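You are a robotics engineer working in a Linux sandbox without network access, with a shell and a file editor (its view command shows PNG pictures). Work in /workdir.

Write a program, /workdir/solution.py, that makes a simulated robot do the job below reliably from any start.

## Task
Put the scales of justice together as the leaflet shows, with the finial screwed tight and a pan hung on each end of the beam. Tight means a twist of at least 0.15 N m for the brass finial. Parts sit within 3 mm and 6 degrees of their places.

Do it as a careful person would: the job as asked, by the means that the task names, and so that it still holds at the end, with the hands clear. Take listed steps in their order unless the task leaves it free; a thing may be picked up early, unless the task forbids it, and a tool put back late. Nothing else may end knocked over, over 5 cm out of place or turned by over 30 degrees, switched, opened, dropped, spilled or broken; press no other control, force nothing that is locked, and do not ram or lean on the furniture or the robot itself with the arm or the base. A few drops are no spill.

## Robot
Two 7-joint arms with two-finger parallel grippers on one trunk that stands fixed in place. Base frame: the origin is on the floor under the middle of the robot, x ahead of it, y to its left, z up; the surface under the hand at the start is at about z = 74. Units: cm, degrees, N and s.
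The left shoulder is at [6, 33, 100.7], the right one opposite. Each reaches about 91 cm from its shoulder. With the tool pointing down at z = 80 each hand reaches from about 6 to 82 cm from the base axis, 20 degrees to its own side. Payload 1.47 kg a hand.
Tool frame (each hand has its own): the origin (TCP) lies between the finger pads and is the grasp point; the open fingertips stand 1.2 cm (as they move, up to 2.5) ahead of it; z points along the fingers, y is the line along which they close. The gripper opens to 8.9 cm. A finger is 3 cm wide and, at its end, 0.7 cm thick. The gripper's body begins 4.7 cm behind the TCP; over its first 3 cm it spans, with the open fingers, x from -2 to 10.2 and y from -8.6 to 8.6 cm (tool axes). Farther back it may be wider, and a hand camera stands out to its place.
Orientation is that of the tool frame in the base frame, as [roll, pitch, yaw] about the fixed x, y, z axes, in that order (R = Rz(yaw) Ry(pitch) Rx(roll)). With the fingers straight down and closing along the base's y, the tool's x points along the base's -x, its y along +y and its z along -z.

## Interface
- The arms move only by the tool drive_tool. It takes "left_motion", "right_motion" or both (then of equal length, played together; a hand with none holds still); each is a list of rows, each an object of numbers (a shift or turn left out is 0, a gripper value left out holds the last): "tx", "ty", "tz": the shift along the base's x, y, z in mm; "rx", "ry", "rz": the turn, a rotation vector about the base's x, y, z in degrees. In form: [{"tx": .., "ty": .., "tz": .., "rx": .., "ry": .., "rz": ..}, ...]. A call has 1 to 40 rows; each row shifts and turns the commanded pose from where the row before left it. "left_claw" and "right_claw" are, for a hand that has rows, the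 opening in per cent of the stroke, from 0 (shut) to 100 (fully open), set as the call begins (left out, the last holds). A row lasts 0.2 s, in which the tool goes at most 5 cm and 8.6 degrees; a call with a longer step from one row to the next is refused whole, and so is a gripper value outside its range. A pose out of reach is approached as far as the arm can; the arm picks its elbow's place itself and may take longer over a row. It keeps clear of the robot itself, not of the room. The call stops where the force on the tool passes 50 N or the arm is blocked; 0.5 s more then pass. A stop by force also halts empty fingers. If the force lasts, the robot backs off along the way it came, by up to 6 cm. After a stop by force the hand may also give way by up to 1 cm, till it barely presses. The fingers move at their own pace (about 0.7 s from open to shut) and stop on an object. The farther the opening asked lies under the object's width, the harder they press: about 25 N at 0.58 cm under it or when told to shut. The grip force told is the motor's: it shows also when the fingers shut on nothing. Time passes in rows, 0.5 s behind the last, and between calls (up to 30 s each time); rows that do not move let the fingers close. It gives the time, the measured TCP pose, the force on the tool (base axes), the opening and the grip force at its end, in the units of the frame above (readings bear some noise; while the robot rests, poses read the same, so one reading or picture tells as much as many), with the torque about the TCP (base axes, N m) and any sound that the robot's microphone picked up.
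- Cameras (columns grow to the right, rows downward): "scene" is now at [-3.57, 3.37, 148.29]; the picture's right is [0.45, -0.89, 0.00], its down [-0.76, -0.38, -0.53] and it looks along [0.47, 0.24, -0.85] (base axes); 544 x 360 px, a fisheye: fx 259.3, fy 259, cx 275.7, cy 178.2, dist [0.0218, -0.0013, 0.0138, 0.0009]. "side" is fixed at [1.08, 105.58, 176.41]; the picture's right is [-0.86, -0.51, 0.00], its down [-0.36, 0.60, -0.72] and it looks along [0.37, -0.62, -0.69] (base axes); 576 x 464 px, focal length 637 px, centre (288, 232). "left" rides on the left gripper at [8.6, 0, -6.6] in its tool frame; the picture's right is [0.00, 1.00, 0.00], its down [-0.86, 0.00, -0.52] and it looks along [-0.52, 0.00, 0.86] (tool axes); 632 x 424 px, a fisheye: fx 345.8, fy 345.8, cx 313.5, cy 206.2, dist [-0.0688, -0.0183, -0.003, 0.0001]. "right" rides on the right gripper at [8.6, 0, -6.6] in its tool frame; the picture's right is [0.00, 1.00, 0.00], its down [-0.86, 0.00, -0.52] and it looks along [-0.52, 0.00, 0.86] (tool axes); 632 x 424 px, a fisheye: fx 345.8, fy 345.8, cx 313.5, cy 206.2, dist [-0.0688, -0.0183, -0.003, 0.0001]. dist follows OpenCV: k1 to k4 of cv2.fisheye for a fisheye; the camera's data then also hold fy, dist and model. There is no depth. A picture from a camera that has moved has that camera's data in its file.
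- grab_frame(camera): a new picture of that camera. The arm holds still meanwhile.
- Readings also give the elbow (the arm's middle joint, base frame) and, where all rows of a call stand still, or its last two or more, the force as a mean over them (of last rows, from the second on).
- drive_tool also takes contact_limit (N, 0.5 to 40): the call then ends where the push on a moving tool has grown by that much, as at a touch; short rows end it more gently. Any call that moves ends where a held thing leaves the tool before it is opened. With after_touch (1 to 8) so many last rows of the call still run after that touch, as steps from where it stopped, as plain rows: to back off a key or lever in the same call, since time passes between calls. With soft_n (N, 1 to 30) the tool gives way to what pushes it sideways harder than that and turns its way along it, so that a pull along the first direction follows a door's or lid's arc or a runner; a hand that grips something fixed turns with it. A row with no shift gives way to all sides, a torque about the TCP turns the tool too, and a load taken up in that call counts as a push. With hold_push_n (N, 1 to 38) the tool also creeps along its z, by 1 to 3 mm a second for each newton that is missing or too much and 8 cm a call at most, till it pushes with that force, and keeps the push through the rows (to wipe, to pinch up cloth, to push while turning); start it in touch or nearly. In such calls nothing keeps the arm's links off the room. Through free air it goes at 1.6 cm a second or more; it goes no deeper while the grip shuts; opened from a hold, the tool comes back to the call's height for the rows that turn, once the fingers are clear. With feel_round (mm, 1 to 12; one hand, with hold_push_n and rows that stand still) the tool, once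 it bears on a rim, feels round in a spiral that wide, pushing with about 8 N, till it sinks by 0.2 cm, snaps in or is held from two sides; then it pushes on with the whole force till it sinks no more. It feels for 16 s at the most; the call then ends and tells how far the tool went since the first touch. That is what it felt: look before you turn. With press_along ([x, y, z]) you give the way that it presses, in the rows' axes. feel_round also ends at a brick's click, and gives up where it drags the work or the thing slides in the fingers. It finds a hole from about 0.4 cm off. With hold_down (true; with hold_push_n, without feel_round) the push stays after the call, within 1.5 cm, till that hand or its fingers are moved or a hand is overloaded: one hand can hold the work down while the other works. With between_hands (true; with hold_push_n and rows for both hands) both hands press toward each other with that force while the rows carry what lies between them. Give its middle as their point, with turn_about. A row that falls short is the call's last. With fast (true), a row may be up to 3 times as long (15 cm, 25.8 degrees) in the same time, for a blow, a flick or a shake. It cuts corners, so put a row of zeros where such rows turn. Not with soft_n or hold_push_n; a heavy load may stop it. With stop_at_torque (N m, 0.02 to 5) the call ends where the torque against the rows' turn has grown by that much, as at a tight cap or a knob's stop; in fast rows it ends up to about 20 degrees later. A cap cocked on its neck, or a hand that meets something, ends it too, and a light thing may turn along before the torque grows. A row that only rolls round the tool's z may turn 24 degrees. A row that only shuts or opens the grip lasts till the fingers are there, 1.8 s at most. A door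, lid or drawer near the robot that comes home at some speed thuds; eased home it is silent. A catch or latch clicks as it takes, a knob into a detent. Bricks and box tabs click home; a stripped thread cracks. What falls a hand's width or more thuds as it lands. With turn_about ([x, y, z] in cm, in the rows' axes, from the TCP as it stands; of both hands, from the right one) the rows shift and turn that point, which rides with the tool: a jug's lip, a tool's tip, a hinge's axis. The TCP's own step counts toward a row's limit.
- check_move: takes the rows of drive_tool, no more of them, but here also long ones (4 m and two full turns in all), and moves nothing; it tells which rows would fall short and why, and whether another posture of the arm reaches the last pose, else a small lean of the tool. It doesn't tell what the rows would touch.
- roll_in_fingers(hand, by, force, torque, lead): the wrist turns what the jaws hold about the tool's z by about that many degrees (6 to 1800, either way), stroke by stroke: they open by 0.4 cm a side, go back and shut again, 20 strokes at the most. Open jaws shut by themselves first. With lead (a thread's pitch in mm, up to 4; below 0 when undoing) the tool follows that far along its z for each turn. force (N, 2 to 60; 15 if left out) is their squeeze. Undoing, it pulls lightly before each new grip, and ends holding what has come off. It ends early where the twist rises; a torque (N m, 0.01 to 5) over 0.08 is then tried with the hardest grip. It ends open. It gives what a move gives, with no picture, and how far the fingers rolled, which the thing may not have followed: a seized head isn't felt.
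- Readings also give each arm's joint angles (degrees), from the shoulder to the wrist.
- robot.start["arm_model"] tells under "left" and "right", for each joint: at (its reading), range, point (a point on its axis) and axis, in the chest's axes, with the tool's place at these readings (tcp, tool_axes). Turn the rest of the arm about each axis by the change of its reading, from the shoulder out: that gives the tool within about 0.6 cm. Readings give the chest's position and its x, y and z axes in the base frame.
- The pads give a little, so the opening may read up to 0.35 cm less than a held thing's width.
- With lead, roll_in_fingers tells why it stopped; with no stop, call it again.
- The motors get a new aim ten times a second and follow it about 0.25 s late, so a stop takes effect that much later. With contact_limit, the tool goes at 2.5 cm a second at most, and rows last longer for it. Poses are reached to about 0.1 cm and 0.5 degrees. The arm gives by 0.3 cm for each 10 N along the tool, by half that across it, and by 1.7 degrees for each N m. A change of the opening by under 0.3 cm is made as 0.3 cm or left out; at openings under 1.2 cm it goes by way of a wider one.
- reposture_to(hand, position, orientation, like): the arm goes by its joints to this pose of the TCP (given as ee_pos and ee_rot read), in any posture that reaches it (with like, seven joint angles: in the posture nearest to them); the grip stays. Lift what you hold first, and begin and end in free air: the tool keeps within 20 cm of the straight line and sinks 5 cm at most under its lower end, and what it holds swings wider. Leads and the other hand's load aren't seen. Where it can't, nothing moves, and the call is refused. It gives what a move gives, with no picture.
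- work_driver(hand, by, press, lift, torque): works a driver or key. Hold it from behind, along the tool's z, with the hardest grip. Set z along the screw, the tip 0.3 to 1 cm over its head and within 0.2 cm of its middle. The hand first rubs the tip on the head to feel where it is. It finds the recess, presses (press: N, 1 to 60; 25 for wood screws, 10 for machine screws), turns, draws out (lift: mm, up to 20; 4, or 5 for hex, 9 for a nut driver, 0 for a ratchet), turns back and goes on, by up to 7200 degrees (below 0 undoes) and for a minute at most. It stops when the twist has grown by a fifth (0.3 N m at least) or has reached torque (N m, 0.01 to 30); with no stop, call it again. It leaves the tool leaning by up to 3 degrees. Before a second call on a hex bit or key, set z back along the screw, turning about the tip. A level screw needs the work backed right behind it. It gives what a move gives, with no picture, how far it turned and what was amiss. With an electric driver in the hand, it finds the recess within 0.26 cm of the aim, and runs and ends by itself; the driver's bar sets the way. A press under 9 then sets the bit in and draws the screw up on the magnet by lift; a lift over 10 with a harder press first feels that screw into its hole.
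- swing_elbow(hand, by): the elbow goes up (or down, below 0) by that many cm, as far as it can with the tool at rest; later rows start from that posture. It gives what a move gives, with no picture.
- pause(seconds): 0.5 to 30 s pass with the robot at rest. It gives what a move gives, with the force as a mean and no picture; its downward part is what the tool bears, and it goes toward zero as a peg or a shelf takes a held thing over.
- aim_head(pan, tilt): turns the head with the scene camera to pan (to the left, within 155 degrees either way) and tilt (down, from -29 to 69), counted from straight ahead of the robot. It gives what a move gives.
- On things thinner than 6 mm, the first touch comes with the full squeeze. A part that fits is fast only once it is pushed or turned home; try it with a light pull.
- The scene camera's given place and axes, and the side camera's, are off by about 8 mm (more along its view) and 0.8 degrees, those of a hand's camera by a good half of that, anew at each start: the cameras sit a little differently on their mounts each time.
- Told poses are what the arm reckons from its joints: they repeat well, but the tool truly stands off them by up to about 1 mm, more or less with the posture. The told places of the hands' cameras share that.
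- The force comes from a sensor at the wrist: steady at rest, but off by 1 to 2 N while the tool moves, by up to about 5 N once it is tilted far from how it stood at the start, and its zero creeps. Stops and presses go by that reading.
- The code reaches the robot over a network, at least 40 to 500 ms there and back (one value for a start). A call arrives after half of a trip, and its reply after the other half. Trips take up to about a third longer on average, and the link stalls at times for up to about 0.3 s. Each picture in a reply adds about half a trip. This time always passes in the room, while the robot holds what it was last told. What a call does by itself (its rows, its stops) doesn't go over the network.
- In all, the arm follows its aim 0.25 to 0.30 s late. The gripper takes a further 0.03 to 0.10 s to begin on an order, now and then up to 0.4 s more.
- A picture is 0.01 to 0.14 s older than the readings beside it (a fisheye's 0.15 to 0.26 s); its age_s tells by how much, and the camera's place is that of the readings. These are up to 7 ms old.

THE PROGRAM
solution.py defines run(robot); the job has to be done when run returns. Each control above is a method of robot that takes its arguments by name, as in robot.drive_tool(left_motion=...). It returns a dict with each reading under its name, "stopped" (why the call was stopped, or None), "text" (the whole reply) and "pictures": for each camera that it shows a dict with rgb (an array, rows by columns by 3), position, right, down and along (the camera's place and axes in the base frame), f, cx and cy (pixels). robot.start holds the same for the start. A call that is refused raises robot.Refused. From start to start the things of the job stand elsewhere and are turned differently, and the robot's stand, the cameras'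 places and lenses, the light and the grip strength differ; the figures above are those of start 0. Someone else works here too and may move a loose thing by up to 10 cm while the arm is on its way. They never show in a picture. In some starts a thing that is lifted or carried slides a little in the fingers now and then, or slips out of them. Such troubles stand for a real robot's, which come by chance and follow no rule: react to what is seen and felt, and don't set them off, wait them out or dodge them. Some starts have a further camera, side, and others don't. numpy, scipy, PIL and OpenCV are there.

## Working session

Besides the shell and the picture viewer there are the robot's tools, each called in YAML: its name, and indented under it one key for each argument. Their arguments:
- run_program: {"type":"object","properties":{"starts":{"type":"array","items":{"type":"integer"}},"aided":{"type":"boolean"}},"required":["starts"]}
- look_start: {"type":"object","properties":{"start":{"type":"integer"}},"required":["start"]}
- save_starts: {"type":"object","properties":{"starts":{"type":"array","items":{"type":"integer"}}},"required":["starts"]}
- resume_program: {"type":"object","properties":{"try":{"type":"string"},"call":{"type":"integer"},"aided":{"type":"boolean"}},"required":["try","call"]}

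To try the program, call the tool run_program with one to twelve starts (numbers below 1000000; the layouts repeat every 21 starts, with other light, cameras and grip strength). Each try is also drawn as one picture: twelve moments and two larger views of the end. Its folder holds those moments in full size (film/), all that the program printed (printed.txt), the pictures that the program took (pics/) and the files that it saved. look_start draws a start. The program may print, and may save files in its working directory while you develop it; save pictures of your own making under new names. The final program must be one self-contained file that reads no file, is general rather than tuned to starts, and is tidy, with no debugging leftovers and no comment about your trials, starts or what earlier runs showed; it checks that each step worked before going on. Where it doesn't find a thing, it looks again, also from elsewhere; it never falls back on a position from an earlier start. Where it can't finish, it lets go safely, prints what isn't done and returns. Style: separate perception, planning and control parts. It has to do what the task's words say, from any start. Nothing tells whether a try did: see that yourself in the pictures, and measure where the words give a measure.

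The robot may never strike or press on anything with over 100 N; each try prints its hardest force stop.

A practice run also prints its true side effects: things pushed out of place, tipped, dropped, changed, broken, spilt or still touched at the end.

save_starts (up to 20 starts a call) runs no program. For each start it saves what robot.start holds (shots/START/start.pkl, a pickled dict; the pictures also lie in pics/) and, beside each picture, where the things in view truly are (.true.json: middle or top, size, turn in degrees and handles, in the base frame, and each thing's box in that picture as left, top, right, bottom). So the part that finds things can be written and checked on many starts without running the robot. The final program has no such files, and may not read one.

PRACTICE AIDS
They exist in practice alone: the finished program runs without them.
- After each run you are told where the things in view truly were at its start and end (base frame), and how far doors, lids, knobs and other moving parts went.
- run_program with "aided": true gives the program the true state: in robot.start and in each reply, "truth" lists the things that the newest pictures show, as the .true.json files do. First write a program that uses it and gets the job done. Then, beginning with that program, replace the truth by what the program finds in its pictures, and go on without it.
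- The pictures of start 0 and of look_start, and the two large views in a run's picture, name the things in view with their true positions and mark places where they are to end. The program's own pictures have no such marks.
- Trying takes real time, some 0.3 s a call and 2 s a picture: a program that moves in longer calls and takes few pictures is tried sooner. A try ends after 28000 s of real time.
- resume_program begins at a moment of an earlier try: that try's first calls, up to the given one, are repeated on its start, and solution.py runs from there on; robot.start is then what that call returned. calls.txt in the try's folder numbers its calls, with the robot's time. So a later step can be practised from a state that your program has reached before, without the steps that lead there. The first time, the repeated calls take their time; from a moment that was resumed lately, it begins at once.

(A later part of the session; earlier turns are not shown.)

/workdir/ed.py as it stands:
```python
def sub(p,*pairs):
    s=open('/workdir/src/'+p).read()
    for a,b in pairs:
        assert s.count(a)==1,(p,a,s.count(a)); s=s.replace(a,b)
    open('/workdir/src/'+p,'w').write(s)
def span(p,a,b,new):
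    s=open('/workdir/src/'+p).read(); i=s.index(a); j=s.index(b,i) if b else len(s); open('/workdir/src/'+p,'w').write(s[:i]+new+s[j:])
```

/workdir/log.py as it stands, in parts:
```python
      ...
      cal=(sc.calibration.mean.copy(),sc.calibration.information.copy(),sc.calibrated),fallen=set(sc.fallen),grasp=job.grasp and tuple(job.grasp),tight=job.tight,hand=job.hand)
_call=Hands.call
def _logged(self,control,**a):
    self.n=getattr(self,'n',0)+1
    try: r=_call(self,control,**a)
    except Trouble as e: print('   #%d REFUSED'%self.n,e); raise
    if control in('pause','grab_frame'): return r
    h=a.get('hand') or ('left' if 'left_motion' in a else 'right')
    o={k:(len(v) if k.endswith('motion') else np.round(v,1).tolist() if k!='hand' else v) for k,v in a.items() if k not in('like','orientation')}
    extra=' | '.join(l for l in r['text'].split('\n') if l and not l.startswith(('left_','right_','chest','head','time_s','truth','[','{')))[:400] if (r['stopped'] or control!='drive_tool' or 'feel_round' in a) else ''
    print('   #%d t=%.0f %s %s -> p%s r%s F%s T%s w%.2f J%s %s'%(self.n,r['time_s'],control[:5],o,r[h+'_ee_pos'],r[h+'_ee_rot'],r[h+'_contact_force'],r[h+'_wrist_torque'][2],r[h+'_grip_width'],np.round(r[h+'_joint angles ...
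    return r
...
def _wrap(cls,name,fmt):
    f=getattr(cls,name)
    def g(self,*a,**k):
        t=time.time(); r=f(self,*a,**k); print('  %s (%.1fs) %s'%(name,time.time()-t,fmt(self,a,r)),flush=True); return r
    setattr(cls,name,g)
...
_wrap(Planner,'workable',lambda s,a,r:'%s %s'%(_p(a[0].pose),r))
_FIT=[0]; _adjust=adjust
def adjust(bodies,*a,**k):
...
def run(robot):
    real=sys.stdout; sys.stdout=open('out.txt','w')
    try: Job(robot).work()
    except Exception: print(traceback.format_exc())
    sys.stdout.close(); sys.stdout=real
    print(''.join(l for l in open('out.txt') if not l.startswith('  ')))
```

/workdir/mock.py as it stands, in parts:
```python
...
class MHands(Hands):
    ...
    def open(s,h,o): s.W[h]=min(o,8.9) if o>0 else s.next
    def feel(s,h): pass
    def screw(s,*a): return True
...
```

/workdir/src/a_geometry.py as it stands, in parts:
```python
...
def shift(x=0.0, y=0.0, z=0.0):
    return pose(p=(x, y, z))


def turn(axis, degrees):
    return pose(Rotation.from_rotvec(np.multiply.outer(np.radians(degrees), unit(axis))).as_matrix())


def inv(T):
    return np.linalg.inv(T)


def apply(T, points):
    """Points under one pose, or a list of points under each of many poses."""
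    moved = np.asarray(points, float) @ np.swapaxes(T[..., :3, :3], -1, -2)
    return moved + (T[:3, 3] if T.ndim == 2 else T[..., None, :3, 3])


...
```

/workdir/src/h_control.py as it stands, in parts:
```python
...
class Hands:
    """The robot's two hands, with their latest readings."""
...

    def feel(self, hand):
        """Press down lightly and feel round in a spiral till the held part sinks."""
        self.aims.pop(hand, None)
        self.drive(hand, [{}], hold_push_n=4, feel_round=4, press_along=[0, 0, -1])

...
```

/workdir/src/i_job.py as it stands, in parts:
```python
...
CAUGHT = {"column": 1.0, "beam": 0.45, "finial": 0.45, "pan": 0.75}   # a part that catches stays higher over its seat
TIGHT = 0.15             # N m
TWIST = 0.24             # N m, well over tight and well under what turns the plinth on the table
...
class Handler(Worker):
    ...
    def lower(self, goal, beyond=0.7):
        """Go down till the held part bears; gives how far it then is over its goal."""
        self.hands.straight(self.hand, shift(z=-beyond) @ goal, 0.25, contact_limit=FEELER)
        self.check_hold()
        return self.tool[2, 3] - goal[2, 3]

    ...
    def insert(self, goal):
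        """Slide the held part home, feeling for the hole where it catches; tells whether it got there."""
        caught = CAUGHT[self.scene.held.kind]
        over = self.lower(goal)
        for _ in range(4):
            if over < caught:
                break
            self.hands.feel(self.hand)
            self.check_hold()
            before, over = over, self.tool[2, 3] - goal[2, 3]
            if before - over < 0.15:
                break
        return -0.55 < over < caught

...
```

```bash
cd /workdir && grep -n "#309\|#310\|#311\|#312" runs/023_start36/out.txt | cut -c1-800; sed -n '450,500p' runs/023_start36/out.txt | grep -v "route (\|  view\|^   #" | cut -c1-330; grep -h "feel_round" runs/02[123]*/out.txt | sed -e 's/.*-> p/p/; s/J\[[^]]*\]//; s/\(left\|right\) joints allow[^|]*|//' | cut -c1-420; grep -n "#18[0-9]\|the fingers closed" runs/023_start22/out.txt | head -3; sed -n '170,192p' runs/023_start22/out.txt | grep -v "route (\|  view" | cut -c1-200
```

```text
414:   #309 t=684 drive {'left_motion': 17, 'contact_limit': 3.0} -> p[69.19, 12.4, 91.42] r[179.9, 0.4, -18.5] F[0.9, 0.2, -1.8] T0.0 w2.00 J[4, 46, 24, 62, -17, 76, 8] left joints allow a turn about the tool's z of: [190.0, -180.0] | stopped in row 12 (left hand): the force on the tool changed by as much as was asked; the commanded pose now lies on the row's line, as far along as the tool got
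415:   #310 t=701 drive {'left_motion': 1, 'hold_push_n': 4, 'feel_round': 4, 'press_along': [0, 0, -1]} -> p[69.41, 12.35, 91.84] r[-179.7, 0.8, -18.2] F[-0.5, 3.8, 3.7] T-0.01 w0.44 J[6, 47, 23, 60, -17, 77, 8] left joints allow a turn about the tool's z of: [190.0, -180.0] | the left tool went since the first touch: [0.2, -0.02, 0.42]
417:   #311 t=702 drive {'left_motion': 4} -> p[69.26, 11.97, 93.97] r[179.6, -0.2, -18.8] F[1.0, 0.4, -0.1] T0.0 w0.00 J[5, 45, 23, 59, -16, 79, 7] 
418:   #312 t=703 drive {'left_motion': 4} -> p[69.03, 12.08, 93.61] r[179.6, 0.5, -18.8] F[-0.1, 0.3, -0.1] T0.0 w0.00 J[5, 45, 23, 59, -16, 79, 7] left joints allow a turn about the tool's z of: [190.0, -180.0] | stopped in row 1 (left hand): the held thing left the tool; the commanded pose is now the measured one
  _confirm (0.5s) plinth True [68.57 11.79 73.99] yaw 155.1 lean 0.0 fit 0.77 rise 0.00
  _confirm (0.6s) pan True [56.94 -7.75 73.99] yaw 78.8 lean 0.0 fit 0.87 rise 0.00
  _confirm (0.6s) pan True [53.9  25.81 73.99] yaw 163.8 lean 0.0 fit 0.92 rise 0.00
  _confirm (0.2s) finial True [57.48  7.96 75.22] yaw 105.0 lean 90.0 fit 0.78 rise 0.00
  survey (65.6s) plinth [68.57 11.79 73.99] yaw 155.1 lean 0.0; pan [56.94 -7.75 73.99] yaw 78.8 lean 0.0; pan [53.9  25.81 73.99] yaw 163.8 lean 0.0; finial [57.48  7.96 75.22] yaw 105.0 lean 90.0; leaflet [86.5   7.5  73.99] yaw 6.0 lean 0.0 cal [ 0.19 -0.19 -0.55  0.    0.01  0.01 -0.1   0.37 -0.55  0.01  0.01  0.01 73.99]
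  _confirm (2.4s) beam True [68.62 11.84 88.05] yaw 155.1 lean 0.7 fit 0.88 rise 0.00
  search (7.3s) plinth [68.57 11.79 73.99] yaw 155.1 lean 0.0 perched False fit 0.77; pan [56.94 -7.75 73.99] yaw 78.8 lean 0.0 perched False fit 0.87; pan [53.9  25.81 73.99] yaw 163.8 lean 0.0 perched False fit 0.92; finial [57.48  7.96 75.22] yaw 105.0 lean 90.0 perched False fit 0.78; beam [68.62 11.84 88.05] yaw 155.1 lean 
  choose (4.7s) finial cost 12.6 right w2.45 tool [58.07  5.75 77.13] tilt 30 -> seat [68.57 11.79 89.49] yaw 155.1 lean 0.0
p[47.4, -7.08, 90.69] r[-179.1, 0.3, -34.5] F[2.7, 2.9, 0.1] T-0.03 w2.00   the right tool went since the first touch: [-0.09, -0.29, 0.04] | stopped in row 1 (right hand): it sank and bears again, or is held from two sides; the commanded pose is now the measured one
p[47.54, -6.8, 92.4] r[180.0, 2.3, -4.7] F[-0.6, -0.3, 0.0] T0.0 w2.32   the left tool went since the first touch: [0.06, 0.03, 0.0] | stopped in row 1 (left hand): it sank and bears again, or is held from two sides; the commanded pose is now the measured one
p[66.8, 18.33, 92.43] r[-179.8, 1.4, 2.4] F[3.8, 0.1, -0.6] T-0.03 w2.45   the left tool went since the first touch: [-0.24, -0.06, 0.04] | stopped in row 1 (left hand): it sank and bears again, or is held from two sides; the commanded pose is now the measured one
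p[73.05, 17.3, 91.76] r[179.7, -12.7, 53.1] F[-0.5, 2.6, -0.5] T0.01 w2.05   the left tool went since the first touch: [0.21, -0.36, -0.03] | stopped in row 1 (left hand): it sank and bears again, or is held from two sides; the commanded pose is now the measured one
p[65.06, -4.22, 92.33] r[-179.9, 1.9, 1.6] F[1.8, 1.2, 0.4] T-0.01 w2.30   the right tool went since the first touch: [-0.08, -0.01, -0.01] | stopped in row 1 (right hand): it sank and bears again, or is held from two sides; the commanded pose is now the measured one
p[65.26, -12.77, 91.67] r[179.5, -0.4, 2.4] F[0.1, -0.8, 0.9] T0.01 w2.20   the right tool went since the first touch: [0.19, -0.1, -0.01] | stopped in row 1 (right hand): it sank and bears again, or is held from two sides; the commanded pose is now the measured one
p[61.36, 15.02, 91.77] r[-179.4, 0.4, 70.3] F[-0.4, 0.5, 0.8] T0.0 w2.20   the left tool went since the first touch: [-0.03, 0.0, -1.2] | stopped in row 1 (left hand): it sank and bears again, or is held from two sides; the commanded pose is now the measured one
p[59.12, 25.1, 92.33] r[179.8, 2.8, 5.8] F[0.4, 0.3, -0.5] T-0.01 w2.49   the left tool went since the first touch: [-0.12, 0.01, -0.83] | stopped in row 1 (left hand): it sank and bears again, or is held from two sides; the commanded pose is now the measured one
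p[62.14, 17.29, 91.62] r[179.5, 0.3, 23.5] F[0.1, -0.3, -0.3] T0.01 w2.20   the left tool went since the first touch: [-0.08, 0.02, -1.2] | stopped in row 1 (left hand): it sank and bears again, or is held from two sides; the commanded pose is now the measured one
p[55.98, 32.97, 91.63] r[179.9, 0.3, 22.7] F[0.3, 0.7, -0.1] T0.0 w2.20   the left tool went since the first touch: [-0.03, 0.0, -1.2] | stopped in row 1 (left hand): it sank and bears again, or is held from two sides; the commanded pose is now the measured one
p[69.41, 12.35, 91.84] r[-179.7, 0.8, -18.2] F[-0.5, 3.8, 3.7] T-0.01 w0.44   the left tool went since the first touch: [0.2, -0.02, 0.42]
181:the fingers closed to 0.0 cm where the finial should be
246:   #180 t=397 drive {'left_motion': 11, 'contact_limit': 3.0} -> p[59.23, 25.09, 93.15] r[179.8, 2.9, 5.8] F[-0.3, 0.7, -0.6] T0.0 w2.49 J[-5, 17, 15, 101, -4, 65, 17] left joints allow a turn about the tool's z of: [200.0, -160.0] | stopped in row 6 (left hand): the force on the tool changed by as much as was asked; the commanded pose now lies on the row's line, as far along as the tool got
247:   #181 t=400 drive {'left_motion': 1, 'hold_push_n': 4, 'feel_round': 4, 'press_along': [0, 0, -1]} -> p[59.12, 25.1, 92.33] r[179.8, 2.8, 5.8] F[0.4, 0.3, -0.5] T-0.01 w2.49 J[-5, 17, 15, 102, -4, 64, 17] left joints allow a turn about the tool's z of: [200.0, -160.0] | the left tool went since the first touch: [-0.12, 0.01, -0.83] | stopped in row 1 (left hand): it sank and bears again, or is held from two sides; the commanded pose is now the measured one
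   #126 t=285 drive {'left_motion': 15} -> p[50.0, -0.01, 84.82] r[-179.9, 0.2, 0.2] F[0.0, 0.3, -0.5] T0.0 w3.84 J[41, 23, -5, 107, 3, 50, 35] 
  _confirm (0.0s) finial True [50.03 -0.04 73.96] yaw -0.0 lean 0.0 fit 0.86 rise -0.00
   #129 t=288 drive {'left_motion': 1} -> p[50.06, -0.05, 83.84] r[-179.9, 0.2, 0.2] F[0.1, 0.1, -0.3] T0.0 w3.84 J[41, 24, -5, 107, 3, 49, 35] 
   #130 t=292 drive {'left_motion': 16, 'contact_limit': 6.0} -> p[50.01, -0.0, 76.82] r[-179.9, 0.2, 0.2] F[0.2, 0.4, -0.5] T0.01 w3.84 J[42, 32, -6, 109, 5, 40, 34] 
   #131 t=293 drive {'left_motion': 1, 'left_claw': 0.0} -> p[50.02, -0.0, 76.82] r[-179.9, 0.2, 0.2] F[0.1, 0.4, -0.6] T0.0 w0.00 J[42, 32, -6, 109, 5, 40, 34] 
   #132 t=294 drive {'left_motion': 1, 'left_claw': 43.3} -> p[50.02, -0.0, 76.82] r[-179.9, 0.2, 0.2] F[0.3, 0.6, -0.6] T0.01 w3.88 J[42, 32, -6, 109, 5, 40, 34] 
   #133 t=296 drive {'left_motion': 10} -> p[50.05, -0.0, 84.86] r[-179.9, 0.2, 0.2] F[0.3, 0.2, -0.4] T0.0 w3.88 J[43, 23, -7, 107, 3, 50, 35] 
  _confirm (0.0s) finial True [51.78 -9.99 73.96] yaw 0.0 lean 0.0 fit 0.86 rise -0.00
the fingers closed to 0.0 cm where the finial should be
  choose (1.9s) finial cost 4.0 left w2.45 tool [51.78 -9.99 76.86] tilt 0 -> seat [59.09 25.1  89.46] yaw 111.5 lean 0.0
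   #136 t=303 drive {'left_motion': 11} -> p[51.75, -9.96, 84.85] r[179.7, 0.3, -0.1] F[0.2, 0.2, -0.4] T0.01 w3.88 J[46, 37, -3, 84, 3, 58, 42] 
  _confirm (0.0s) finial True [51.77 -9.91 73.96] yaw 0.0 lean 0.0 fit 0.88 rise -0.00
   #139 t=306 drive {'left_motion': 1} -> p[51.75, -9.91, 83.85] r[179.7, 0.2, -0.1] F[0.0, 0.4, -0.5] T0.01 w3.88 J[45, 38, -3, 85, 3, 57, 41] 
   #140 t=309 drive {'left_motion': 16, 'contact_limit': 6.0} -> p[51.74, -9.88, 76.79] r[-179.9, 0.2, 0.0] F[0.1, 0.1, -0.5] T0.0 w3.88 J[45, 44, -3, 87, 3, 49, 42] 
   #141 t=310 drive {'left_motion': 1, 'left_claw': 0.0} -> p[51.75, -9.88, 76.83] r[-180.0, 0.1, 0.0] F[0.0, 0.1, -0.3] T0.0 w2.39 J[45, 44, -3, 87, 3, 49, 42] 
   #142 t=314 drive {'left_motion': 18} -> p[56.84, 0.69, 95.52] r[179.9, 0.0, 2.3] F[0.3, 0.6, -0.4] T0.0 w0.00 J[38, 27, -7, 83, 4, 70, 32] left joints allow a turn about the tool's z of: [220.0, -1
the finial has left the fingers
```

```bash
cd /workdir && cat > t.py <<'EOF'
from ed import *
sub('h_control.py',('''    def feel(self, hand):
        """Press down lightly and feel round in a spiral till the held part sinks."""''','''    def feel(self, hand, width):
        """Press down lightly and feel round in a spiral, width mm wide, till the held part sinks."""'''),('feel_round=4','feel_round=width'))
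sub('i_job.py',('self.hands.feel(self.hand)','self.hands.feel(self.hand, SPIRALS[kind])'),
('''        caught = CAUGHT[self.scene.held.kind]
        over = self.lower(goal)
        for _ in range(4):
            if over < caught:''','''        kind, over = self.scene.held.kind, self.lower(goal)
        for _ in range(4):
            if over < CAUGHT[kind]:'''),
('return -0.55 < over < caught','return -0.55 < over < CAUGHT[kind]'),
('''TIGHT = 0.15 ''','''SPIRALS = {"column": 4, "beam": 1.5, "finial": 4, "pan": 4}           # mm; a caught beam is round the stud already
TIGHT = 0.15 '''))
s=open('mock.py').read().replace('def feel(s,h): pass','def feel(s,h,w): pass'); open('mock.py','w').write(s)
s=open('log.py').read()
s=s.replace("_FIT=[0]","_wrap(Handler,'lower',lambda s,a,r:'%s over %.2f'%(s.scene.held.kind,r))\n_FIT=[0]")
s=s.replace("    if control in('pause','grab_frame'): return r\n","    if r.get('truth') and len([t for t in r['truth'] if t['name']!='leaflet'])==6: _TRUTH[:]=r['truth']\n    if control in('pause','grab_frame'): return r\n")
s=s.replace("_call=Hands.call\n","_call=Hands.call; _TRUTH=[]\n")
s=s[:s.index("    print(''.join(l for l")]+'''    print(' | '.join(l.strip().replace('the ','').replace(' has left fingers',' DROP') for l in open('out.txt') if not l.startswith('  ') and ' sits ' not in l and 'is home' not in l)[:1500])
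    if _TRUTH:
        pl=[t for t in _TRUTH if 'plinth' in t['name']][0]; P=inv(shift(*pl['centre'][:2],74)@turn(Z,pl['yaw'])); worst=[0,0]
        for t in _TRUTH:
            k=t['name'].split()[-1]
            if k not in('column','beam','finial','pan'): continue
            c=apply(P,t['centre']); g=(8.5*np.sign(c[0])*(k=='pan'),0,dict(column=8.5,beam=15.2,finial=16.9,pan=11.8)[k])
            worst=np.maximum(worst,[np.linalg.norm(c-g),max(t['tilt'],abs((t['yaw']-pl['yaw']+90)%180-90)*(k in('pan','beam')))])
        print('VERDICT','OK' if worst[0]<.3 and worst[1]<6 else 'FAIL',worst)
'''
open('log.py','w').write(s)
EOF
python t.py; ./build.sh log.py; python -c "import solution"; grep -c "put together" /tmp/m1.txt; grep -v "put together" /tmp/m1.txt | cut -c1-1200; grep "^18 " /tmp/m1.txt | cut -c350-1200
```

```text
23grep: /tmp/m1.txt: binary file matches
grep: /tmp/m1.txt: binary file matches
```

run_program:
  starts: [31,33,35,37,38,39,40,41,42,43,44,45]
  aided: true

```text
start 31: the program ran to its end; ended at 615 s after 232 calls; force stops 0; side effects: none; picture: runs/024_start31/film.png
truly, at the start (base frame, cm): marble plinth middle [66.7, 11.3, 82.2], turned 93.0 degrees; reeded column middle [61.9, -13.9, 79.5], turned -134.0 degrees; balance beam middle [73.3, -11.7, 75.2], turned -101.0 degrees; hanging pan middle [66.6, 37.2, 78.3], turned -84.0 degrees; hanging pan middle [60.0, -23.4, 78.3], turned -54.0 degrees; brass finial middle [61.6, 23.7, 75.2], turned 106.0 degrees
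truly, at the end (base frame, cm): marble plinth middle [66.7, 11.3, 82.2], turned 92.0 degrees; reeded column middle [66.7, 11.2, 82.5], turned 160.0 degrees; balance beam middle [66.7, 11.3, 89.2], turned 93.0 degrees; hanging pan middle [66.3, 19.7, 85.8], turned -88.0 degrees; hanging pan middle [67.0, 2.8, 85.8], turned -88.0 degrees; brass finial middle [66.7, 11.3, 90.9], turned -151.0 degrees
fingers closed to 0.0 cm where beam should be | The scales are put together.
VERDICT OK [0.14 1.  ]

start 33: the program ran to its end; ended at 798 s after 261 calls; force stops 0; side effects: none; picture: runs/024_start33/film.png
truly, at the start (base frame, cm): marble plinth middle [67.3, 26.1, 82.2], turned 8.0 degrees; reeded column middle [56.6, 9.3, 79.5], turned -103.0 degrees; balance beam middle [70.1, 12.4, 75.2], turned -7.0 degrees; hanging pan middle [70.5, 51.1, 78.3], turned 138.0 degrees; hanging pan middle [62.2, -8.1, 78.3], turned 46.0 degrees; brass finial middle [47.1, 18.1, 75.2], turned 80.0 degrees
truly, at the end (base frame, cm): marble plinth middle [67.3, 26.1, 82.2], turned 8.0 degrees; reeded column middle [67.3, 26.1, 82.5], turned -105.0 degrees; balance beam middle [67.3, 26.1, 89.2], turned 8.0 degrees; hanging pan middle [59.0, 24.8, 85.8], turned 9.0 degrees; hanging pan middle [75.8, 27.2, 85.8], turned 8.0 degrees; brass finial middle [67.3, 26.1, 90.9], turned -57.0 degrees
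finial has not gone down its thread | pan DROP | The scales are put together.
VERDICT OK [0.17 1.  ]

start 35: the program ran to its end; ended at 851 s after 300 calls; force stops 0; side effects: none; picture: runs/024_start35/film.png
truly, at the start (base frame, cm): marble plinth middle [53.5, 11.9, 82.2], turned 136.0 degrees; reeded column middle [72.9, 25.7, 79.5], turned -65.0 degrees; balance beam middle [53.7, -18.7, 75.2], turned 141.0 degrees; hanging pan middle [75.6, 8.9, 78.3], turned 81.0 degrees; hanging pan middle [68.8, -1.0, 78.3], turned 113.0 degrees; brass finial middle [62.8, 24.1, 75.2], turned 156.0 degrees
truly, at the end (base frame, cm): marble plinth middle [53.5, 11.9, 82.2], turned 136.0 degrees; reeded column middle [53.5, 12.0, 82.5], turned -112.0 degrees; balance beam middle [53.5, 11.9, 89.2], turned 135.0 degrees; hanging pan middle [47.5, 17.8, 85.8], turned 135.0 degrees; hanging pan middle [59.4, 5.9, 85.8], turned 135.0 degrees; brass finial middle [53.5, 11.9, 90.9], turned 142.0 degrees
finial DROP | left hand stayed 13.1 cm and 7 degrees short (None) | left hand stayed 22.6 cm and 21 degrees short (None) | left hand stayed 17.5 cm and 166 degrees short (None) | left hand stayed 22.4 cm and 21 degrees short (None) | finial DROP | The scales are put together.
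VERDICT OK [0.23 1.  ]

start 37: the program ran to its end; ended at 553 s after 189 calls; force stops 0; side effects: none; picture: runs/024_start37/film.png
truly, at the start (base frame, cm): marble plinth middle [53.8, -8.2, 82.2], turned 80.0 degrees; reeded column middle [66.1, 29.8, 79.5], turned 146.0 degrees; balance beam middle [70.7, -7.2, 75.2], turned 120.0 degrees; hanging pan middle [47.3, 20.3, 78.3], turned -180.0 degrees; hanging pan middle [52.8, -24.5, 78.3], turned 53.0 degrees; brass finial middle [67.0, 11.9, 75.2], turned 149.0 degrees
truly, at the end (base frame, cm): marble plinth middle [53.8, -8.2, 82.2], turned 80.0 degrees; reeded column middle [53.8, -8.1, 82.5], turned -138.0 degrees; balance beam middle [53.8, -8.2, 89.2], turned -100.0 degrees; hanging pan middle [55.2, 0.2, 85.8], turned -100.0 degrees; hanging pan middle [52.3, -16.5, 85.8], turned 79.0 degrees; brass finial middle [53.8, -8.2, 90.9], turned 52.0 degrees
The scales are put together.
VERDICT OK [0.1 1. ]

start 38: the program ran to its end; ended at 952 s after 363 calls; force stops 0; side effects: none; picture: runs/024_start38/film.png
truly, at the start (base frame, cm): marble plinth middle [65.3, 30.8, 82.2], turned 110.0 degrees; reeded column middle [53.5, 38.1, 79.5], turned 92.0 degrees; balance beam middle [53.3, -13.8, 75.2], turned 14.0 degrees; hanging pan middle [64.7, 46.3, 78.3], turned 94.0 degrees; hanging pan middle [68.8, 8.5, 78.3], turned -1.0 degrees; brass finial middle [55.5, 46.1, 75.2], turned -151.0 degrees
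truly, at the end (base frame, cm): marble plinth middle [64.9, 30.9, 82.2], turned 106.0 degrees; reeded column middle [64.9, 30.9, 82.5], turned 24.0 degrees; balance beam middle [64.9, 30.9, 89.2], turned -73.0 degrees; hanging pan middle [67.4, 22.8, 85.8], turned 107.0 degrees; hanging pan middle [62.5, 39.0, 85.8], turned 107.0 degrees; brass finial middle [64.9, 30.9, 90.9], turned 151.0 degrees
finial DROP | finial DROP | finial DROP | finial is not where it was | pan is not seen in its place | The scales are put together.
VERDICT OK [0.17 1.  ]

start 39: the program ran to its end; ended at 2857 s after 1079 calls; force stops 0; side effects: none; picture: runs/024_start39/film.png
truly, at the start (base frame, cm): marble plinth middle [68.5, 5.4, 82.2], turned -9.0 degrees; reeded column middle [67.9, 33.0, 79.5], turned 103.0 degrees; balance beam middle [75.1, -11.7, 75.2], turned 108.0 degrees; hanging pan middle [73.2, 22.6, 78.3], turned -8.0 degrees; hanging pan middle [61.0, -25.1, 78.3], turned 92.0 degrees; brass finial middle [53.2, 13.0, 75.2], turned 128.0 degrees
truly, at the end (base frame, cm): marble plinth middle [68.7, 16.1, 77.0], turned -35.0 degrees; reeded column middle [68.9, 16.3, 76.9], turned -19.0 degrees; balance beam middle [72.6, 21.8, 75.4], turned 145.0 degrees; hanging pan middle [52.1, -3.1, 78.3], turned 130.0 degrees; hanging pan middle [64.5, 24.8, 76.2], turned 156.0 degrees; brass finial middle [73.6, 23.1, 75.1], turned -65.0 degrees
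column DROP | column did not come down on table | column DROP | left hand stayed 9.5 cm and 76 degrees short (None) | left hand stayed 10.3 cm and 95 degrees short (None) | left hand stayed 9.1 cm and 64 degrees short (None) | left hand stayed 11.1 cm and 117 degrees short (None) | left hand stayed 9.1 cm and 64 degrees short (None) | left hand stayed 11.7 cm and 142 degrees short (None) | left hand stayed 12.1 cm and 167 degrees short (None) | left hand stayed 12.1 cm and 167 degrees short (None) | left hand stayed 9.5 cm and 76 degrees short (None) | left hand stayed 11.7 cm and 142 degrees short (None) | finial DROP | pan DROP | pan DROP | not found: plinth | not found: plinth | not found: plinth | not found: plinth | not found: plinth | not found: plinth | not found: plinth | Not done: pan, inspection
VERDICT FAIL [ 27. 107.]

start 40: the program ran to its end; ended at 634 s after 207 calls; force stops 0; side effects: none; picture: runs/024_start40/film.png
truly, at the start (base frame, cm): marble plinth middle [35.9, 19.9, 82.2], turned -39.0 degrees; reeded column middle [56.1, 10.9, 79.5], turned -52.0 degrees; balance beam middle [47.4, -1.0, 75.2], turned 146.0 degrees; hanging pan middle [67.7, 23.6, 78.3], turned -83.0 degrees; hanging pan middle [69.6, -26.0, 78.3], turned -167.0 degrees; brass finial middle [48.2, 11.9, 75.2], turned -165.0 degrees
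truly, at the end (base frame, cm): marble plinth middle [35.9, 19.8, 82.2], turned -38.0 degrees; reeded column middle [35.9, 19.9, 82.5], turned -91.0 degrees; balance beam middle [35.8, 19.8, 89.2], turned 142.0 degrees; hanging pan middle [42.6, 14.6, 85.8], turned -37.0 degrees; hanging pan middle [29.2, 25.1, 85.8], turned -38.0 degrees; brass finial middle [35.9, 19.8, 90.9], turned 0.0 degrees
The scales are put together.
VERDICT OK [0.1 1. ]

start 41: the program ran to its end; ended at 911 s after 354 calls; force stops 0; side effects: none; picture: runs/024_start41/film.png
truly, at the start (base frame, cm): marble plinth middle [64.3, 14.3, 82.2], turned 17.0 degrees; reeded column middle [56.4, 43.5, 79.5], turned 65.0 degrees; balance beam middle [45.4, 7.7, 75.2], turned -178.0 degrees; hanging pan middle [65.3, 33.3, 78.3], turned -74.0 degrees; hanging pan middle [70.1, -15.0, 78.3], turned -60.0 degrees; brass finial middle [63.9, 43.3, 75.2], turned -55.0 degrees
truly, at the end (base frame, cm): marble plinth middle [64.2, 14.1, 82.2], turned 19.0 degrees; reeded column middle [64.3, 14.1, 82.5], turned 86.0 degrees; balance beam middle [64.2, 14.1, 89.2], turned -161.0 degrees; hanging pan middle [56.2, 11.3, 85.8], turned -161.0 degrees; hanging pan middle [72.2, 16.7, 85.8], turned -162.0 degrees; brass finial middle [64.2, 14.1, 90.9], turned -180.0 degrees
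fingers closed to 0.0 cm where finial should be | finial DROP | finial DROP | finial DROP | pan DROP | The scales are put together.
VERDICT OK [0.17 1.  ]

start 42: the program ran to its end; ended at 663 s after 215 calls; force stops 0; side effects: none; picture: runs/024_start42/film.png
truly, at the start (base frame, cm): marble plinth middle [66.9, 18.4, 82.2], turned -72.0 degrees; reeded column middle [76.3, 30.8, 79.5], turned -131.0 degrees; balance beam middle [46.7, 16.6, 75.2], turned 3.0 degrees; hanging pan middle [59.5, 62.9, 78.3], turned -24.0 degrees; hanging pan middle [54.7, -2.0, 78.3], turned 138.0 degrees; brass finial middle [66.5, 37.7, 75.2], turned 56.0 degrees
truly, at the end (base frame, cm): marble plinth middle [66.9, 18.4, 82.2], turned -72.0 degrees; reeded column middle [67.0, 18.4, 82.5], turned 158.0 degrees; balance beam middle [66.9, 18.4, 89.2], turned -72.0 degrees; hanging pan middle [69.5, 10.3, 85.8], turned -72.0 degrees; hanging pan middle [64.3, 26.5, 85.8], turned 108.0 degrees; brass finial middle [66.9, 18.4, 90.9], turned 174.0 degrees
fingers closed to 0.0 cm where finial should be | The scales are put together.
VERDICT OK [0.1 0. ]

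start 43: the program ran to its end; ended at 570 s after 193 calls; force stops 0; side effects: none; picture: runs/024_start43/film.png
truly, at the start (base frame, cm): marble plinth middle [59.0, 25.1, 82.2], turned 112.0 degrees; reeded column middle [57.7, 39.0, 79.5], turned 55.0 degrees; balance beam middle [57.7, -1.6, 75.2], turned 73.0 degrees; hanging pan middle [42.3, 24.2, 78.3], turned -116.0 degrees; hanging pan middle [73.9, 27.4, 78.3], turned -65.0 degrees; brass finial middle [69.0, 59.1, 75.2], turned 104.0 degrees
truly, at the end (base frame, cm): marble plinth middle [58.9, 24.9, 82.2], turned 110.0 degrees; reeded column middle [58.9, 24.9, 82.5], turned -12.0 degrees; balance beam middle [58.9, 24.9, 89.2], turned -70.0 degrees; hanging pan middle [61.8, 16.9, 85.8], turned -68.0 degrees; hanging pan middle [56.1, 32.9, 85.8], turned -71.0 degrees; brass finial middle [58.9, 24.9, 90.9], turned 35.0 degrees
The scales are put together.
VERDICT OK [0.11 2.  ]

start 44: the program ran to its end; ended at 614 s after 222 calls; force stops 0; side effects: none; picture: runs/024_start44/film.png
truly, at the start (base frame, cm): marble plinth middle [47.4, -6.8, 82.2], turned 146.0 degrees; reeded column middle [79.7, 44.4, 79.5], turned 61.0 degrees; balance beam middle [69.8, -5.7, 75.2], turned 145.0 degrees; hanging pan middle [76.9, 32.2, 78.3], turned -74.0 degrees; hanging pan middle [76.3, 19.1, 78.3], turned -119.0 degrees; brass finial middle [48.8, 16.7, 75.2], turned -136.0 degrees
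truly, at the end (base frame, cm): marble plinth middle [47.4, -6.8, 82.2], turned 146.0 degrees; reeded column middle [47.4, -6.7, 82.5], turned 13.0 degrees; balance beam middle [47.4, -6.8, 89.2], turned 146.0 degrees; hanging pan middle [40.4, -2.1, 85.8], turned -34.0 degrees; hanging pan middle [54.4, -11.5, 85.8], turned 146.0 degrees; brass finial middle [47.4, -6.8, 90.9], turned -20.0 degrees
fingers closed to 0.0 cm where finial should be | The scales are put together.
VERDICT OK [0.1 0. ]

start 45: the program ran to its end; ended at 525 s after 194 calls; force stops 0; side effects: none; picture: runs/024_start45/film.png
truly, at the start (base frame, cm): marble plinth middle [50.8, 32.4, 82.2], turned -134.0 degrees; reeded column middle [72.1, 12.8, 79.5], turned -125.0 degrees; balance beam middle [66.4, 0.4, 75.2], turned -41.0 degrees; hanging pan middle [53.4, 11.2, 78.3], turned 86.0 degrees; hanging pan middle [44.3, -15.0, 78.3], turned -26.0 degrees; brass finial middle [77.0, 28.8, 75.2], turned -13.0 degrees
truly, at the end (base frame, cm): marble plinth middle [50.7, 32.4, 82.2], turned -134.0 degrees; reeded column middle [50.8, 32.4, 82.5], turned -78.0 degrees; balance beam middle [50.8, 32.4, 89.2], turned 46.0 degrees; hanging pan middle [44.9, 26.3, 85.8], turned 44.0 degrees; hanging pan middle [56.7, 38.4, 85.8], turned -134.0 degrees; brass finial middle [50.7, 32.4, 90.9], turned 99.0 degrees
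The scales are put together.
VERDICT OK [0.15 2.  ]
```

```bash
cd /workdir && cat > show.sh <<'EOF'
#!/bin/bash
# usage: show.sh run from to [width]
sed -n "$2,$3p" runs/$1/out.txt | grep -v "^  view" | sed -e "s/'\(left\|right\)_motion'/\1/; s/\(left\|right\) joints allow[^|]*|\?//; s/; the commanded pose [^|]*//; s/'contact_limit'/cl/; s/'\(left\|right\)_claw'/claw/; s/, / /g; s/ T-\?[0-9.]* w/ w/" | cut -c1-${4:-200}
EOF
grep -n -v "^  " runs/024_start39/out.txt | cut -c1-80 | head -32;  grep -n -v "^  " runs/024_start35/out.txt | head -8
```

```text
46:the column has left the fingers
96:the column did not come down on the table
100:the column has left the fingers
159:the left hand stayed 9.5 cm and 76 degrees short (None)
164:the left hand stayed 10.3 cm and 95 degrees short (None)
169:the left hand stayed 9.1 cm and 64 degrees short (None)
174:the left hand stayed 11.1 cm and 117 degrees short (None)
179:the left hand stayed 9.1 cm and 64 degrees short (None)
184:the left hand stayed 11.7 cm and 142 degrees short (None)
189:the left hand stayed 12.1 cm and 167 degrees short (None)
194:the left hand stayed 12.1 cm and 167 degrees short (None)
199:the left hand stayed 9.5 cm and 76 degrees short (None)
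204:the left hand stayed 11.7 cm and 142 degrees short (None)
236:the column sits 1.1 mm and 0.1 degrees from its place
281:the beam sits 1.5 mm and 0.5 degrees from its place
318:the finial has left the fingers
426:the finial sits 0.6 mm and 0.1 degrees from its place
448:the finial is home and bears a twist of over 0.15 N m
520:the pan sits 1.6 mm and 0.6 degrees from its place
532:the pan has left the fingers
1028:the pan has left the fingers
1089:not found: plinth
1148:not found: plinth
1213:not found: plinth
1278:not found: plinth
1343:not found: plinth
1408:not found: plinth
1467:not found: plinth
1471:Not done: pan, inspection
62:the column sits 0.7 mm and 0.4 degrees from its place
95:the beam sits 1.2 mm and 0.4 degrees from its place
110:the finial has left the fingers
149:the left hand stayed 13.1 cm and 7 degrees short (None)
156:the left hand stayed 22.6 cm and 21 degrees short (None)
160:the left hand stayed 17.5 cm and 166 degrees short (None)
167:the left hand stayed 22.4 cm and 21 degrees short (None)
201:the finial has left the fingers
```

View /workdir/runs/024_start39/film.png

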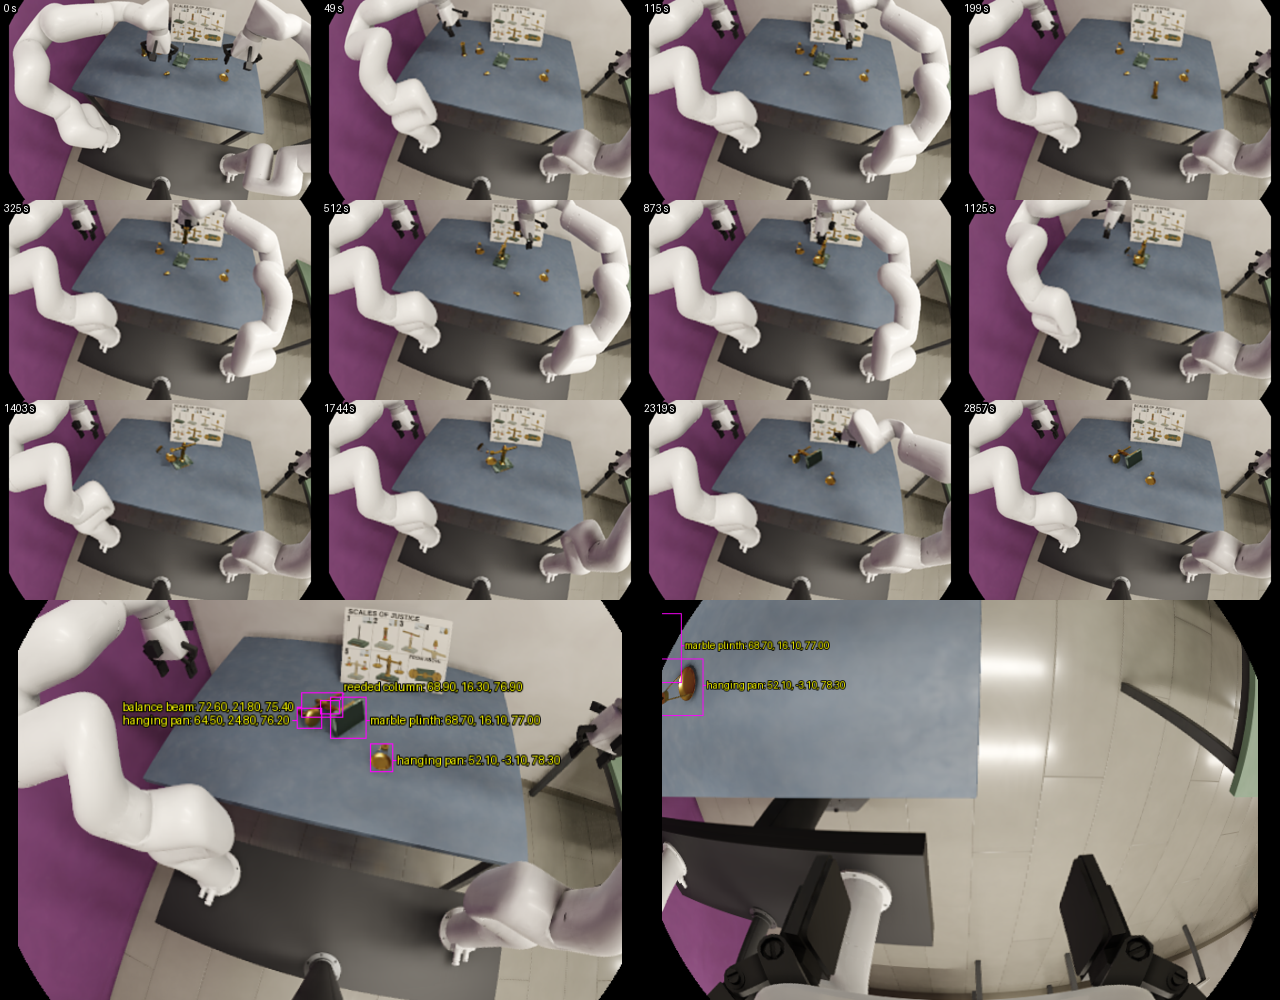

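```bash
cd /workdir && ./show.sh 024_start39 143 176 260 | grep -v _confirm; echo; ./show.sh 024_start35 138 172 260 | grep -v _confirm
```

```text
  route (0.1s) to [45.12 -8.88 82.83]: 34
   #99 t=256 drive {left: 23} -> p[45.21 -8.87 82.86] r[-179.5 -74.8 44.5] F[-0.7 -0.4 -3.9] w2.40 J[70 56 0 77 -62 97 138] 
  locate_held (0.3s) [46.06 -7.86 76.47] yaw -135.1 lean 0.5 in tool [-5.8  -0.05  2.9 ] fit 0.73
   #102 t=259 drive {left: 4 cl: 6.0} -> p[45.2 -8.9 81.82] r[179.0 -74.5 45.9] F[-0.4 -0.1 -3.8] w2.40 J[70 57 0 76 -62 96 139] 
   #103 t=262 drive {left: 10 cl: 3.0} -> p[45.17 -8.87 80.46] r[179.2 -74.5 45.7] F[-0.1 -0.2 -3.2] w2.40 J[70 59 0 76 -62 96 140]  stopped in row 9 (left hand): the force on the tool changed by as much as was asked
  lower (2.9s) column over 0.10
   #104 t=263 drive {left: 1 claw: 44.4} -> p[45.22 -8.89 80.46] r[179.2 -74.5 45.8] F[-0.1 -0.2 -0.1] w3.95 J[70 59 0 76 -62 96 140] 
   #105 t=266 drive {left: 10} -> p[39.74 -14.32 82.64] r[179.2 -74.5 45.7] F[-0.2 -0.2 -0.5] w3.95 J[76 65 1 62 -58 105 135] 
  choose (0.0s) None
  choose (2.4s) column cost 4.6 left w3.20 tool [45.88 -7.96 85.44] tilt 12 -> seat [68.47  5.45 77.  ] yaw 171.1 lean 0.0
   #108 t=270 drive {left: 1 claw: 51.7} -> p[39.76 -14.3 82.65] r[179.2 -74.5 45.7] F[-0.4 -0.6 -0.4] w4.55 J[76 65 1 62 -58 105 135] 
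  route (0.1s) to [44.22 -7.96 93.27]: 29
   #109 t=272 drive {left: 18} -> p[39.78 -14.29 87.72] r[179.1 -74.5 45.8] F[-0.4 0.0 -0.4] w4.55 J[77 59 0 64 -59 106 132] 
the left hand stayed 9.5 cm and 76 degrees short (None)
  choose (0.0s) None
  choose (2.8s) column cost 4.6 left w3.20 tool [45.91 -7.88 85.44] tilt 12 -> seat [68.47  5.45 77.  ] yaw 171.1 lean 0.0
  route (0.1s) to [44.46 -7.04 93.27]: 35
   #110 t=274 drive {left: 20} -> p[39.77 -14.29 87.68] r[179.2 -74.5 45.7] F[-0.4 -0.4 -0.4] w4.55 J[77 59 0 64 -59 106 132] 
the left hand stayed 10.3 cm and 95 degrees short (None)
  choose (0.0s) None
  choose (1.3s) column cost 4.6 left w3.20 tool [45.91 -8.03 85.44] tilt 12 -> seat [68.47  5.45 77.  ] yaw 171.1 lean 0.0
  route (0.0s) to [44.46 -8.87 93.27]: 20
   #111 t=277 drive {left: 15} -> p[39.77 -14.29 87.68] r[179.2 -74.5 45.7] F[-0.3 -0.3 -0.4] w4.55 J[77 59 0 64 -59 106 132] 
the left hand stayed 9.1 cm and 64 degrees short (None)
  choose (0.0s) None
  choose (1.2s) column cost 4.7 left w3.20 tool [45.96 -7.82 85.44] tilt 12 -> seat [68.47  5.45 77.  ] yaw 171.1 lean 0.0
  route (0.1s) to [45.13 -6.38 93.27]: 44
   #112 t=279 drive {left: 24} -> p[39.77 -14.29 87.68] r[179.2 -74.5 45.7] F[-0.2 -0.1 -0.3] w4.55 J[77 59 0 64 -59 106 132] 
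the left hand stayed 11.1 cm and 117 degrees short (None)
  choose (0.0s) None
  choose (1.3s) column cost 4.8 left w3.20 tool [45.96 -8.09 85.44] tilt 12 -> seat [68.47  5.45 77.  ] yaw 171.1 lean 0.0

  survey (10.7s) plinth [53.49 11.9  73.99] yaw 135.8 lean 0.0; pan [68.89 -1.01 73.99] yaw 113.1 lean 0.0; pan [75.66  8.94 73.99] yaw 80.6 lean 0.0; finial [ 30.03 -19.1   75.21] yaw -179.7 lean 90.0; leaflet [85.   10.5  73.99] yaw 3.0 lean 0.0 cal [-0.13  
  choose (6.1s) finial cost 9.5 left w2.45 tool [ 27.46 -20.07  77.12] tilt 30 -> table [ 46.   -12.    73.99] yaw 0.0 lean 0.0
  route (0.1s) to [ 44. -52. 108.]: 44
   #102 t=244 drive {right: 18} -> p[43.97 -51.95 108.05] r[-179.8 -0.2 0.2] F[0.0 0.1 -0.5] w8.85 J[-66 -13 35 110 8 81 -34] 
   #103 t=246 repos {'hand': 'right' 'position': [44.0 -52.0 108.0]} -> p[43.96 -52.01 108.04] r[180.0 -0.1 -0.2] F[0.0 -0.2 -0.2] w8.85 J[-26 -11 0 110 0 81 -26] 
   #104 t=247 drive {left: 1 claw: 43.3} -> p[43.99 52.0 108.01] r[-180.0 -0.2 0.0] F[0.0 0.0 0.2] w3.85 J[-27 -11 0 110 0 81 -27] 
  route (0.1s) to [ 23.72 -21.48  84.05]: 73
   #105 t=253 drive {left: 31} -> p[27.36 -19.58 96.44] r[-179.1 29.2 -152.5] F[-0.3 0.3 0.3] w3.85 J[45 31 45 86 -48 88 -55] 
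the left hand stayed 13.1 cm and 7 degrees short (None)
  choose (6.6s) finial cost 9.7 left w2.45 tool [ 27.14 -20.19  76.78] tilt 60 -> table [ 46.   -12.    73.99] yaw 0.0 lean 0.0
  route (0.1s) to [ 44.  52. 108.]: 66
   #106 t=259 drive {left: 27} -> p[27.41 -19.55 96.68] r[-179.1 29.2 -152.4] F[0.1 0.4 0.1] w3.85 J[45 31 46 86 -48 88 -55] 
   #107 t=261 repos {'hand': 'left' 'position': [44.0 52.0 108.0]} -> p[43.94 52.02 108.02] r[179.7 0.0 0.2] F[0.2 0.3 0.3] w3.85 J[-22 -10 -4 109 0 81 -26] 
  route (0.1s) to [ 20.66 -22.63  80.78]: 76
   #108 t=267 drive {left: 33} -> p[34.06 -14.74 97.19] r[-155.1 -47.1 7.2] F[0.2 0.3 0.7] w3.85 J[56 37 33 79 -59 105 111] 
the left hand stayed 22.6 cm and 21 degrees short (None)
  choose (5.6s) finial cost 12.0 left w2.45 tool [ 27.46 -20.07  77.12] tilt 30 -> table [ 46.   -12.    73.99] yaw 0.0 lean 0.0
  route (0.1s) to [ 23.72 -21.48  84.05]: 53
   #109 t=274 drive {left: 29} -> p[33.6 -15.01 96.9] r[-149.0 -43.1 -2.1] F[0.1 0.2 0.9] w3.85 J[39 53 69 78 -81 122 109] 
the left hand stayed 17.5 cm and 166 degrees short (None)
  choose (8.5s) finial cost 12.2 left w2.45 tool [ 27.14 -20.19  76.78] tilt 60 -> table [ 46.   -12.    73.99] yaw 0.0 lean 0.0
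  route (0.2s) to [ 44.  52. 108.]: 61
   #110 t=286 drive {left: 24} -> p[43.96 52.02 108.04] r[179.8 0.2 0.1] F[0.6 0.3 -0.1] w3.85 J[-96 68 125 103 -58 116 22] 
   #111 t=289 repos {'hand': 'left' 'position': [44.0 52.0 108.0]} -> p[43.98 52.01 108.0] r[-179.8 0.1 0.0] F[-0.1 0.3 0.2] w3.85 J[-27 -10 1 110 0 81 -26] 
  route (0.2s) to [ 20.66 -22.63  80.78]: 76
   #112 t=295 drive {left: 33} -> p[33.88 -14.78 97.04] r[-155.3 -46.9 7.1] F[-0.1 0.5 0.6] w3.85 J[56 37 33 80 -59 104 111] 
the left hand stayed 22.4 cm and 21 degrees short (None)
  choose (6.3s) finial cost 13.1 right w2.45 tool [ 29.74 -19.21  77.06] tilt 20 -> table [ 59.92 -16.    75.21] yaw 180.0 lean 90.0
  route (0.1s) to [ 44.  52. 108.]: 61
   #113 t=306 drive {left: 24} -> p[43.93 52.08 107.97] r[179.8 -0.3 0.1] F[0.0 0.1 -0.1] w3.85 J[-23 -11 -3 110 0 81 -26] 
   #114 t=307 repos {'hand': 'left' 'position': [44.0 52.0 108.0]} -> p[43.95 52.04 107.95] r[179.8 -0.2 0.0] F[-0.1 0.1 -0.1] w3.85 J[-23 -11 -3 110 0 81 -26] 
   #115 t=308 drive {right: 1 claw: 43.3} -> p[43.99 -51.98 108.01] r[180.0 -0.2 -0.2] F[0.1 0.0 -0.4] w3.80 J[-26 -11 0 110 0 81 -26] 
```

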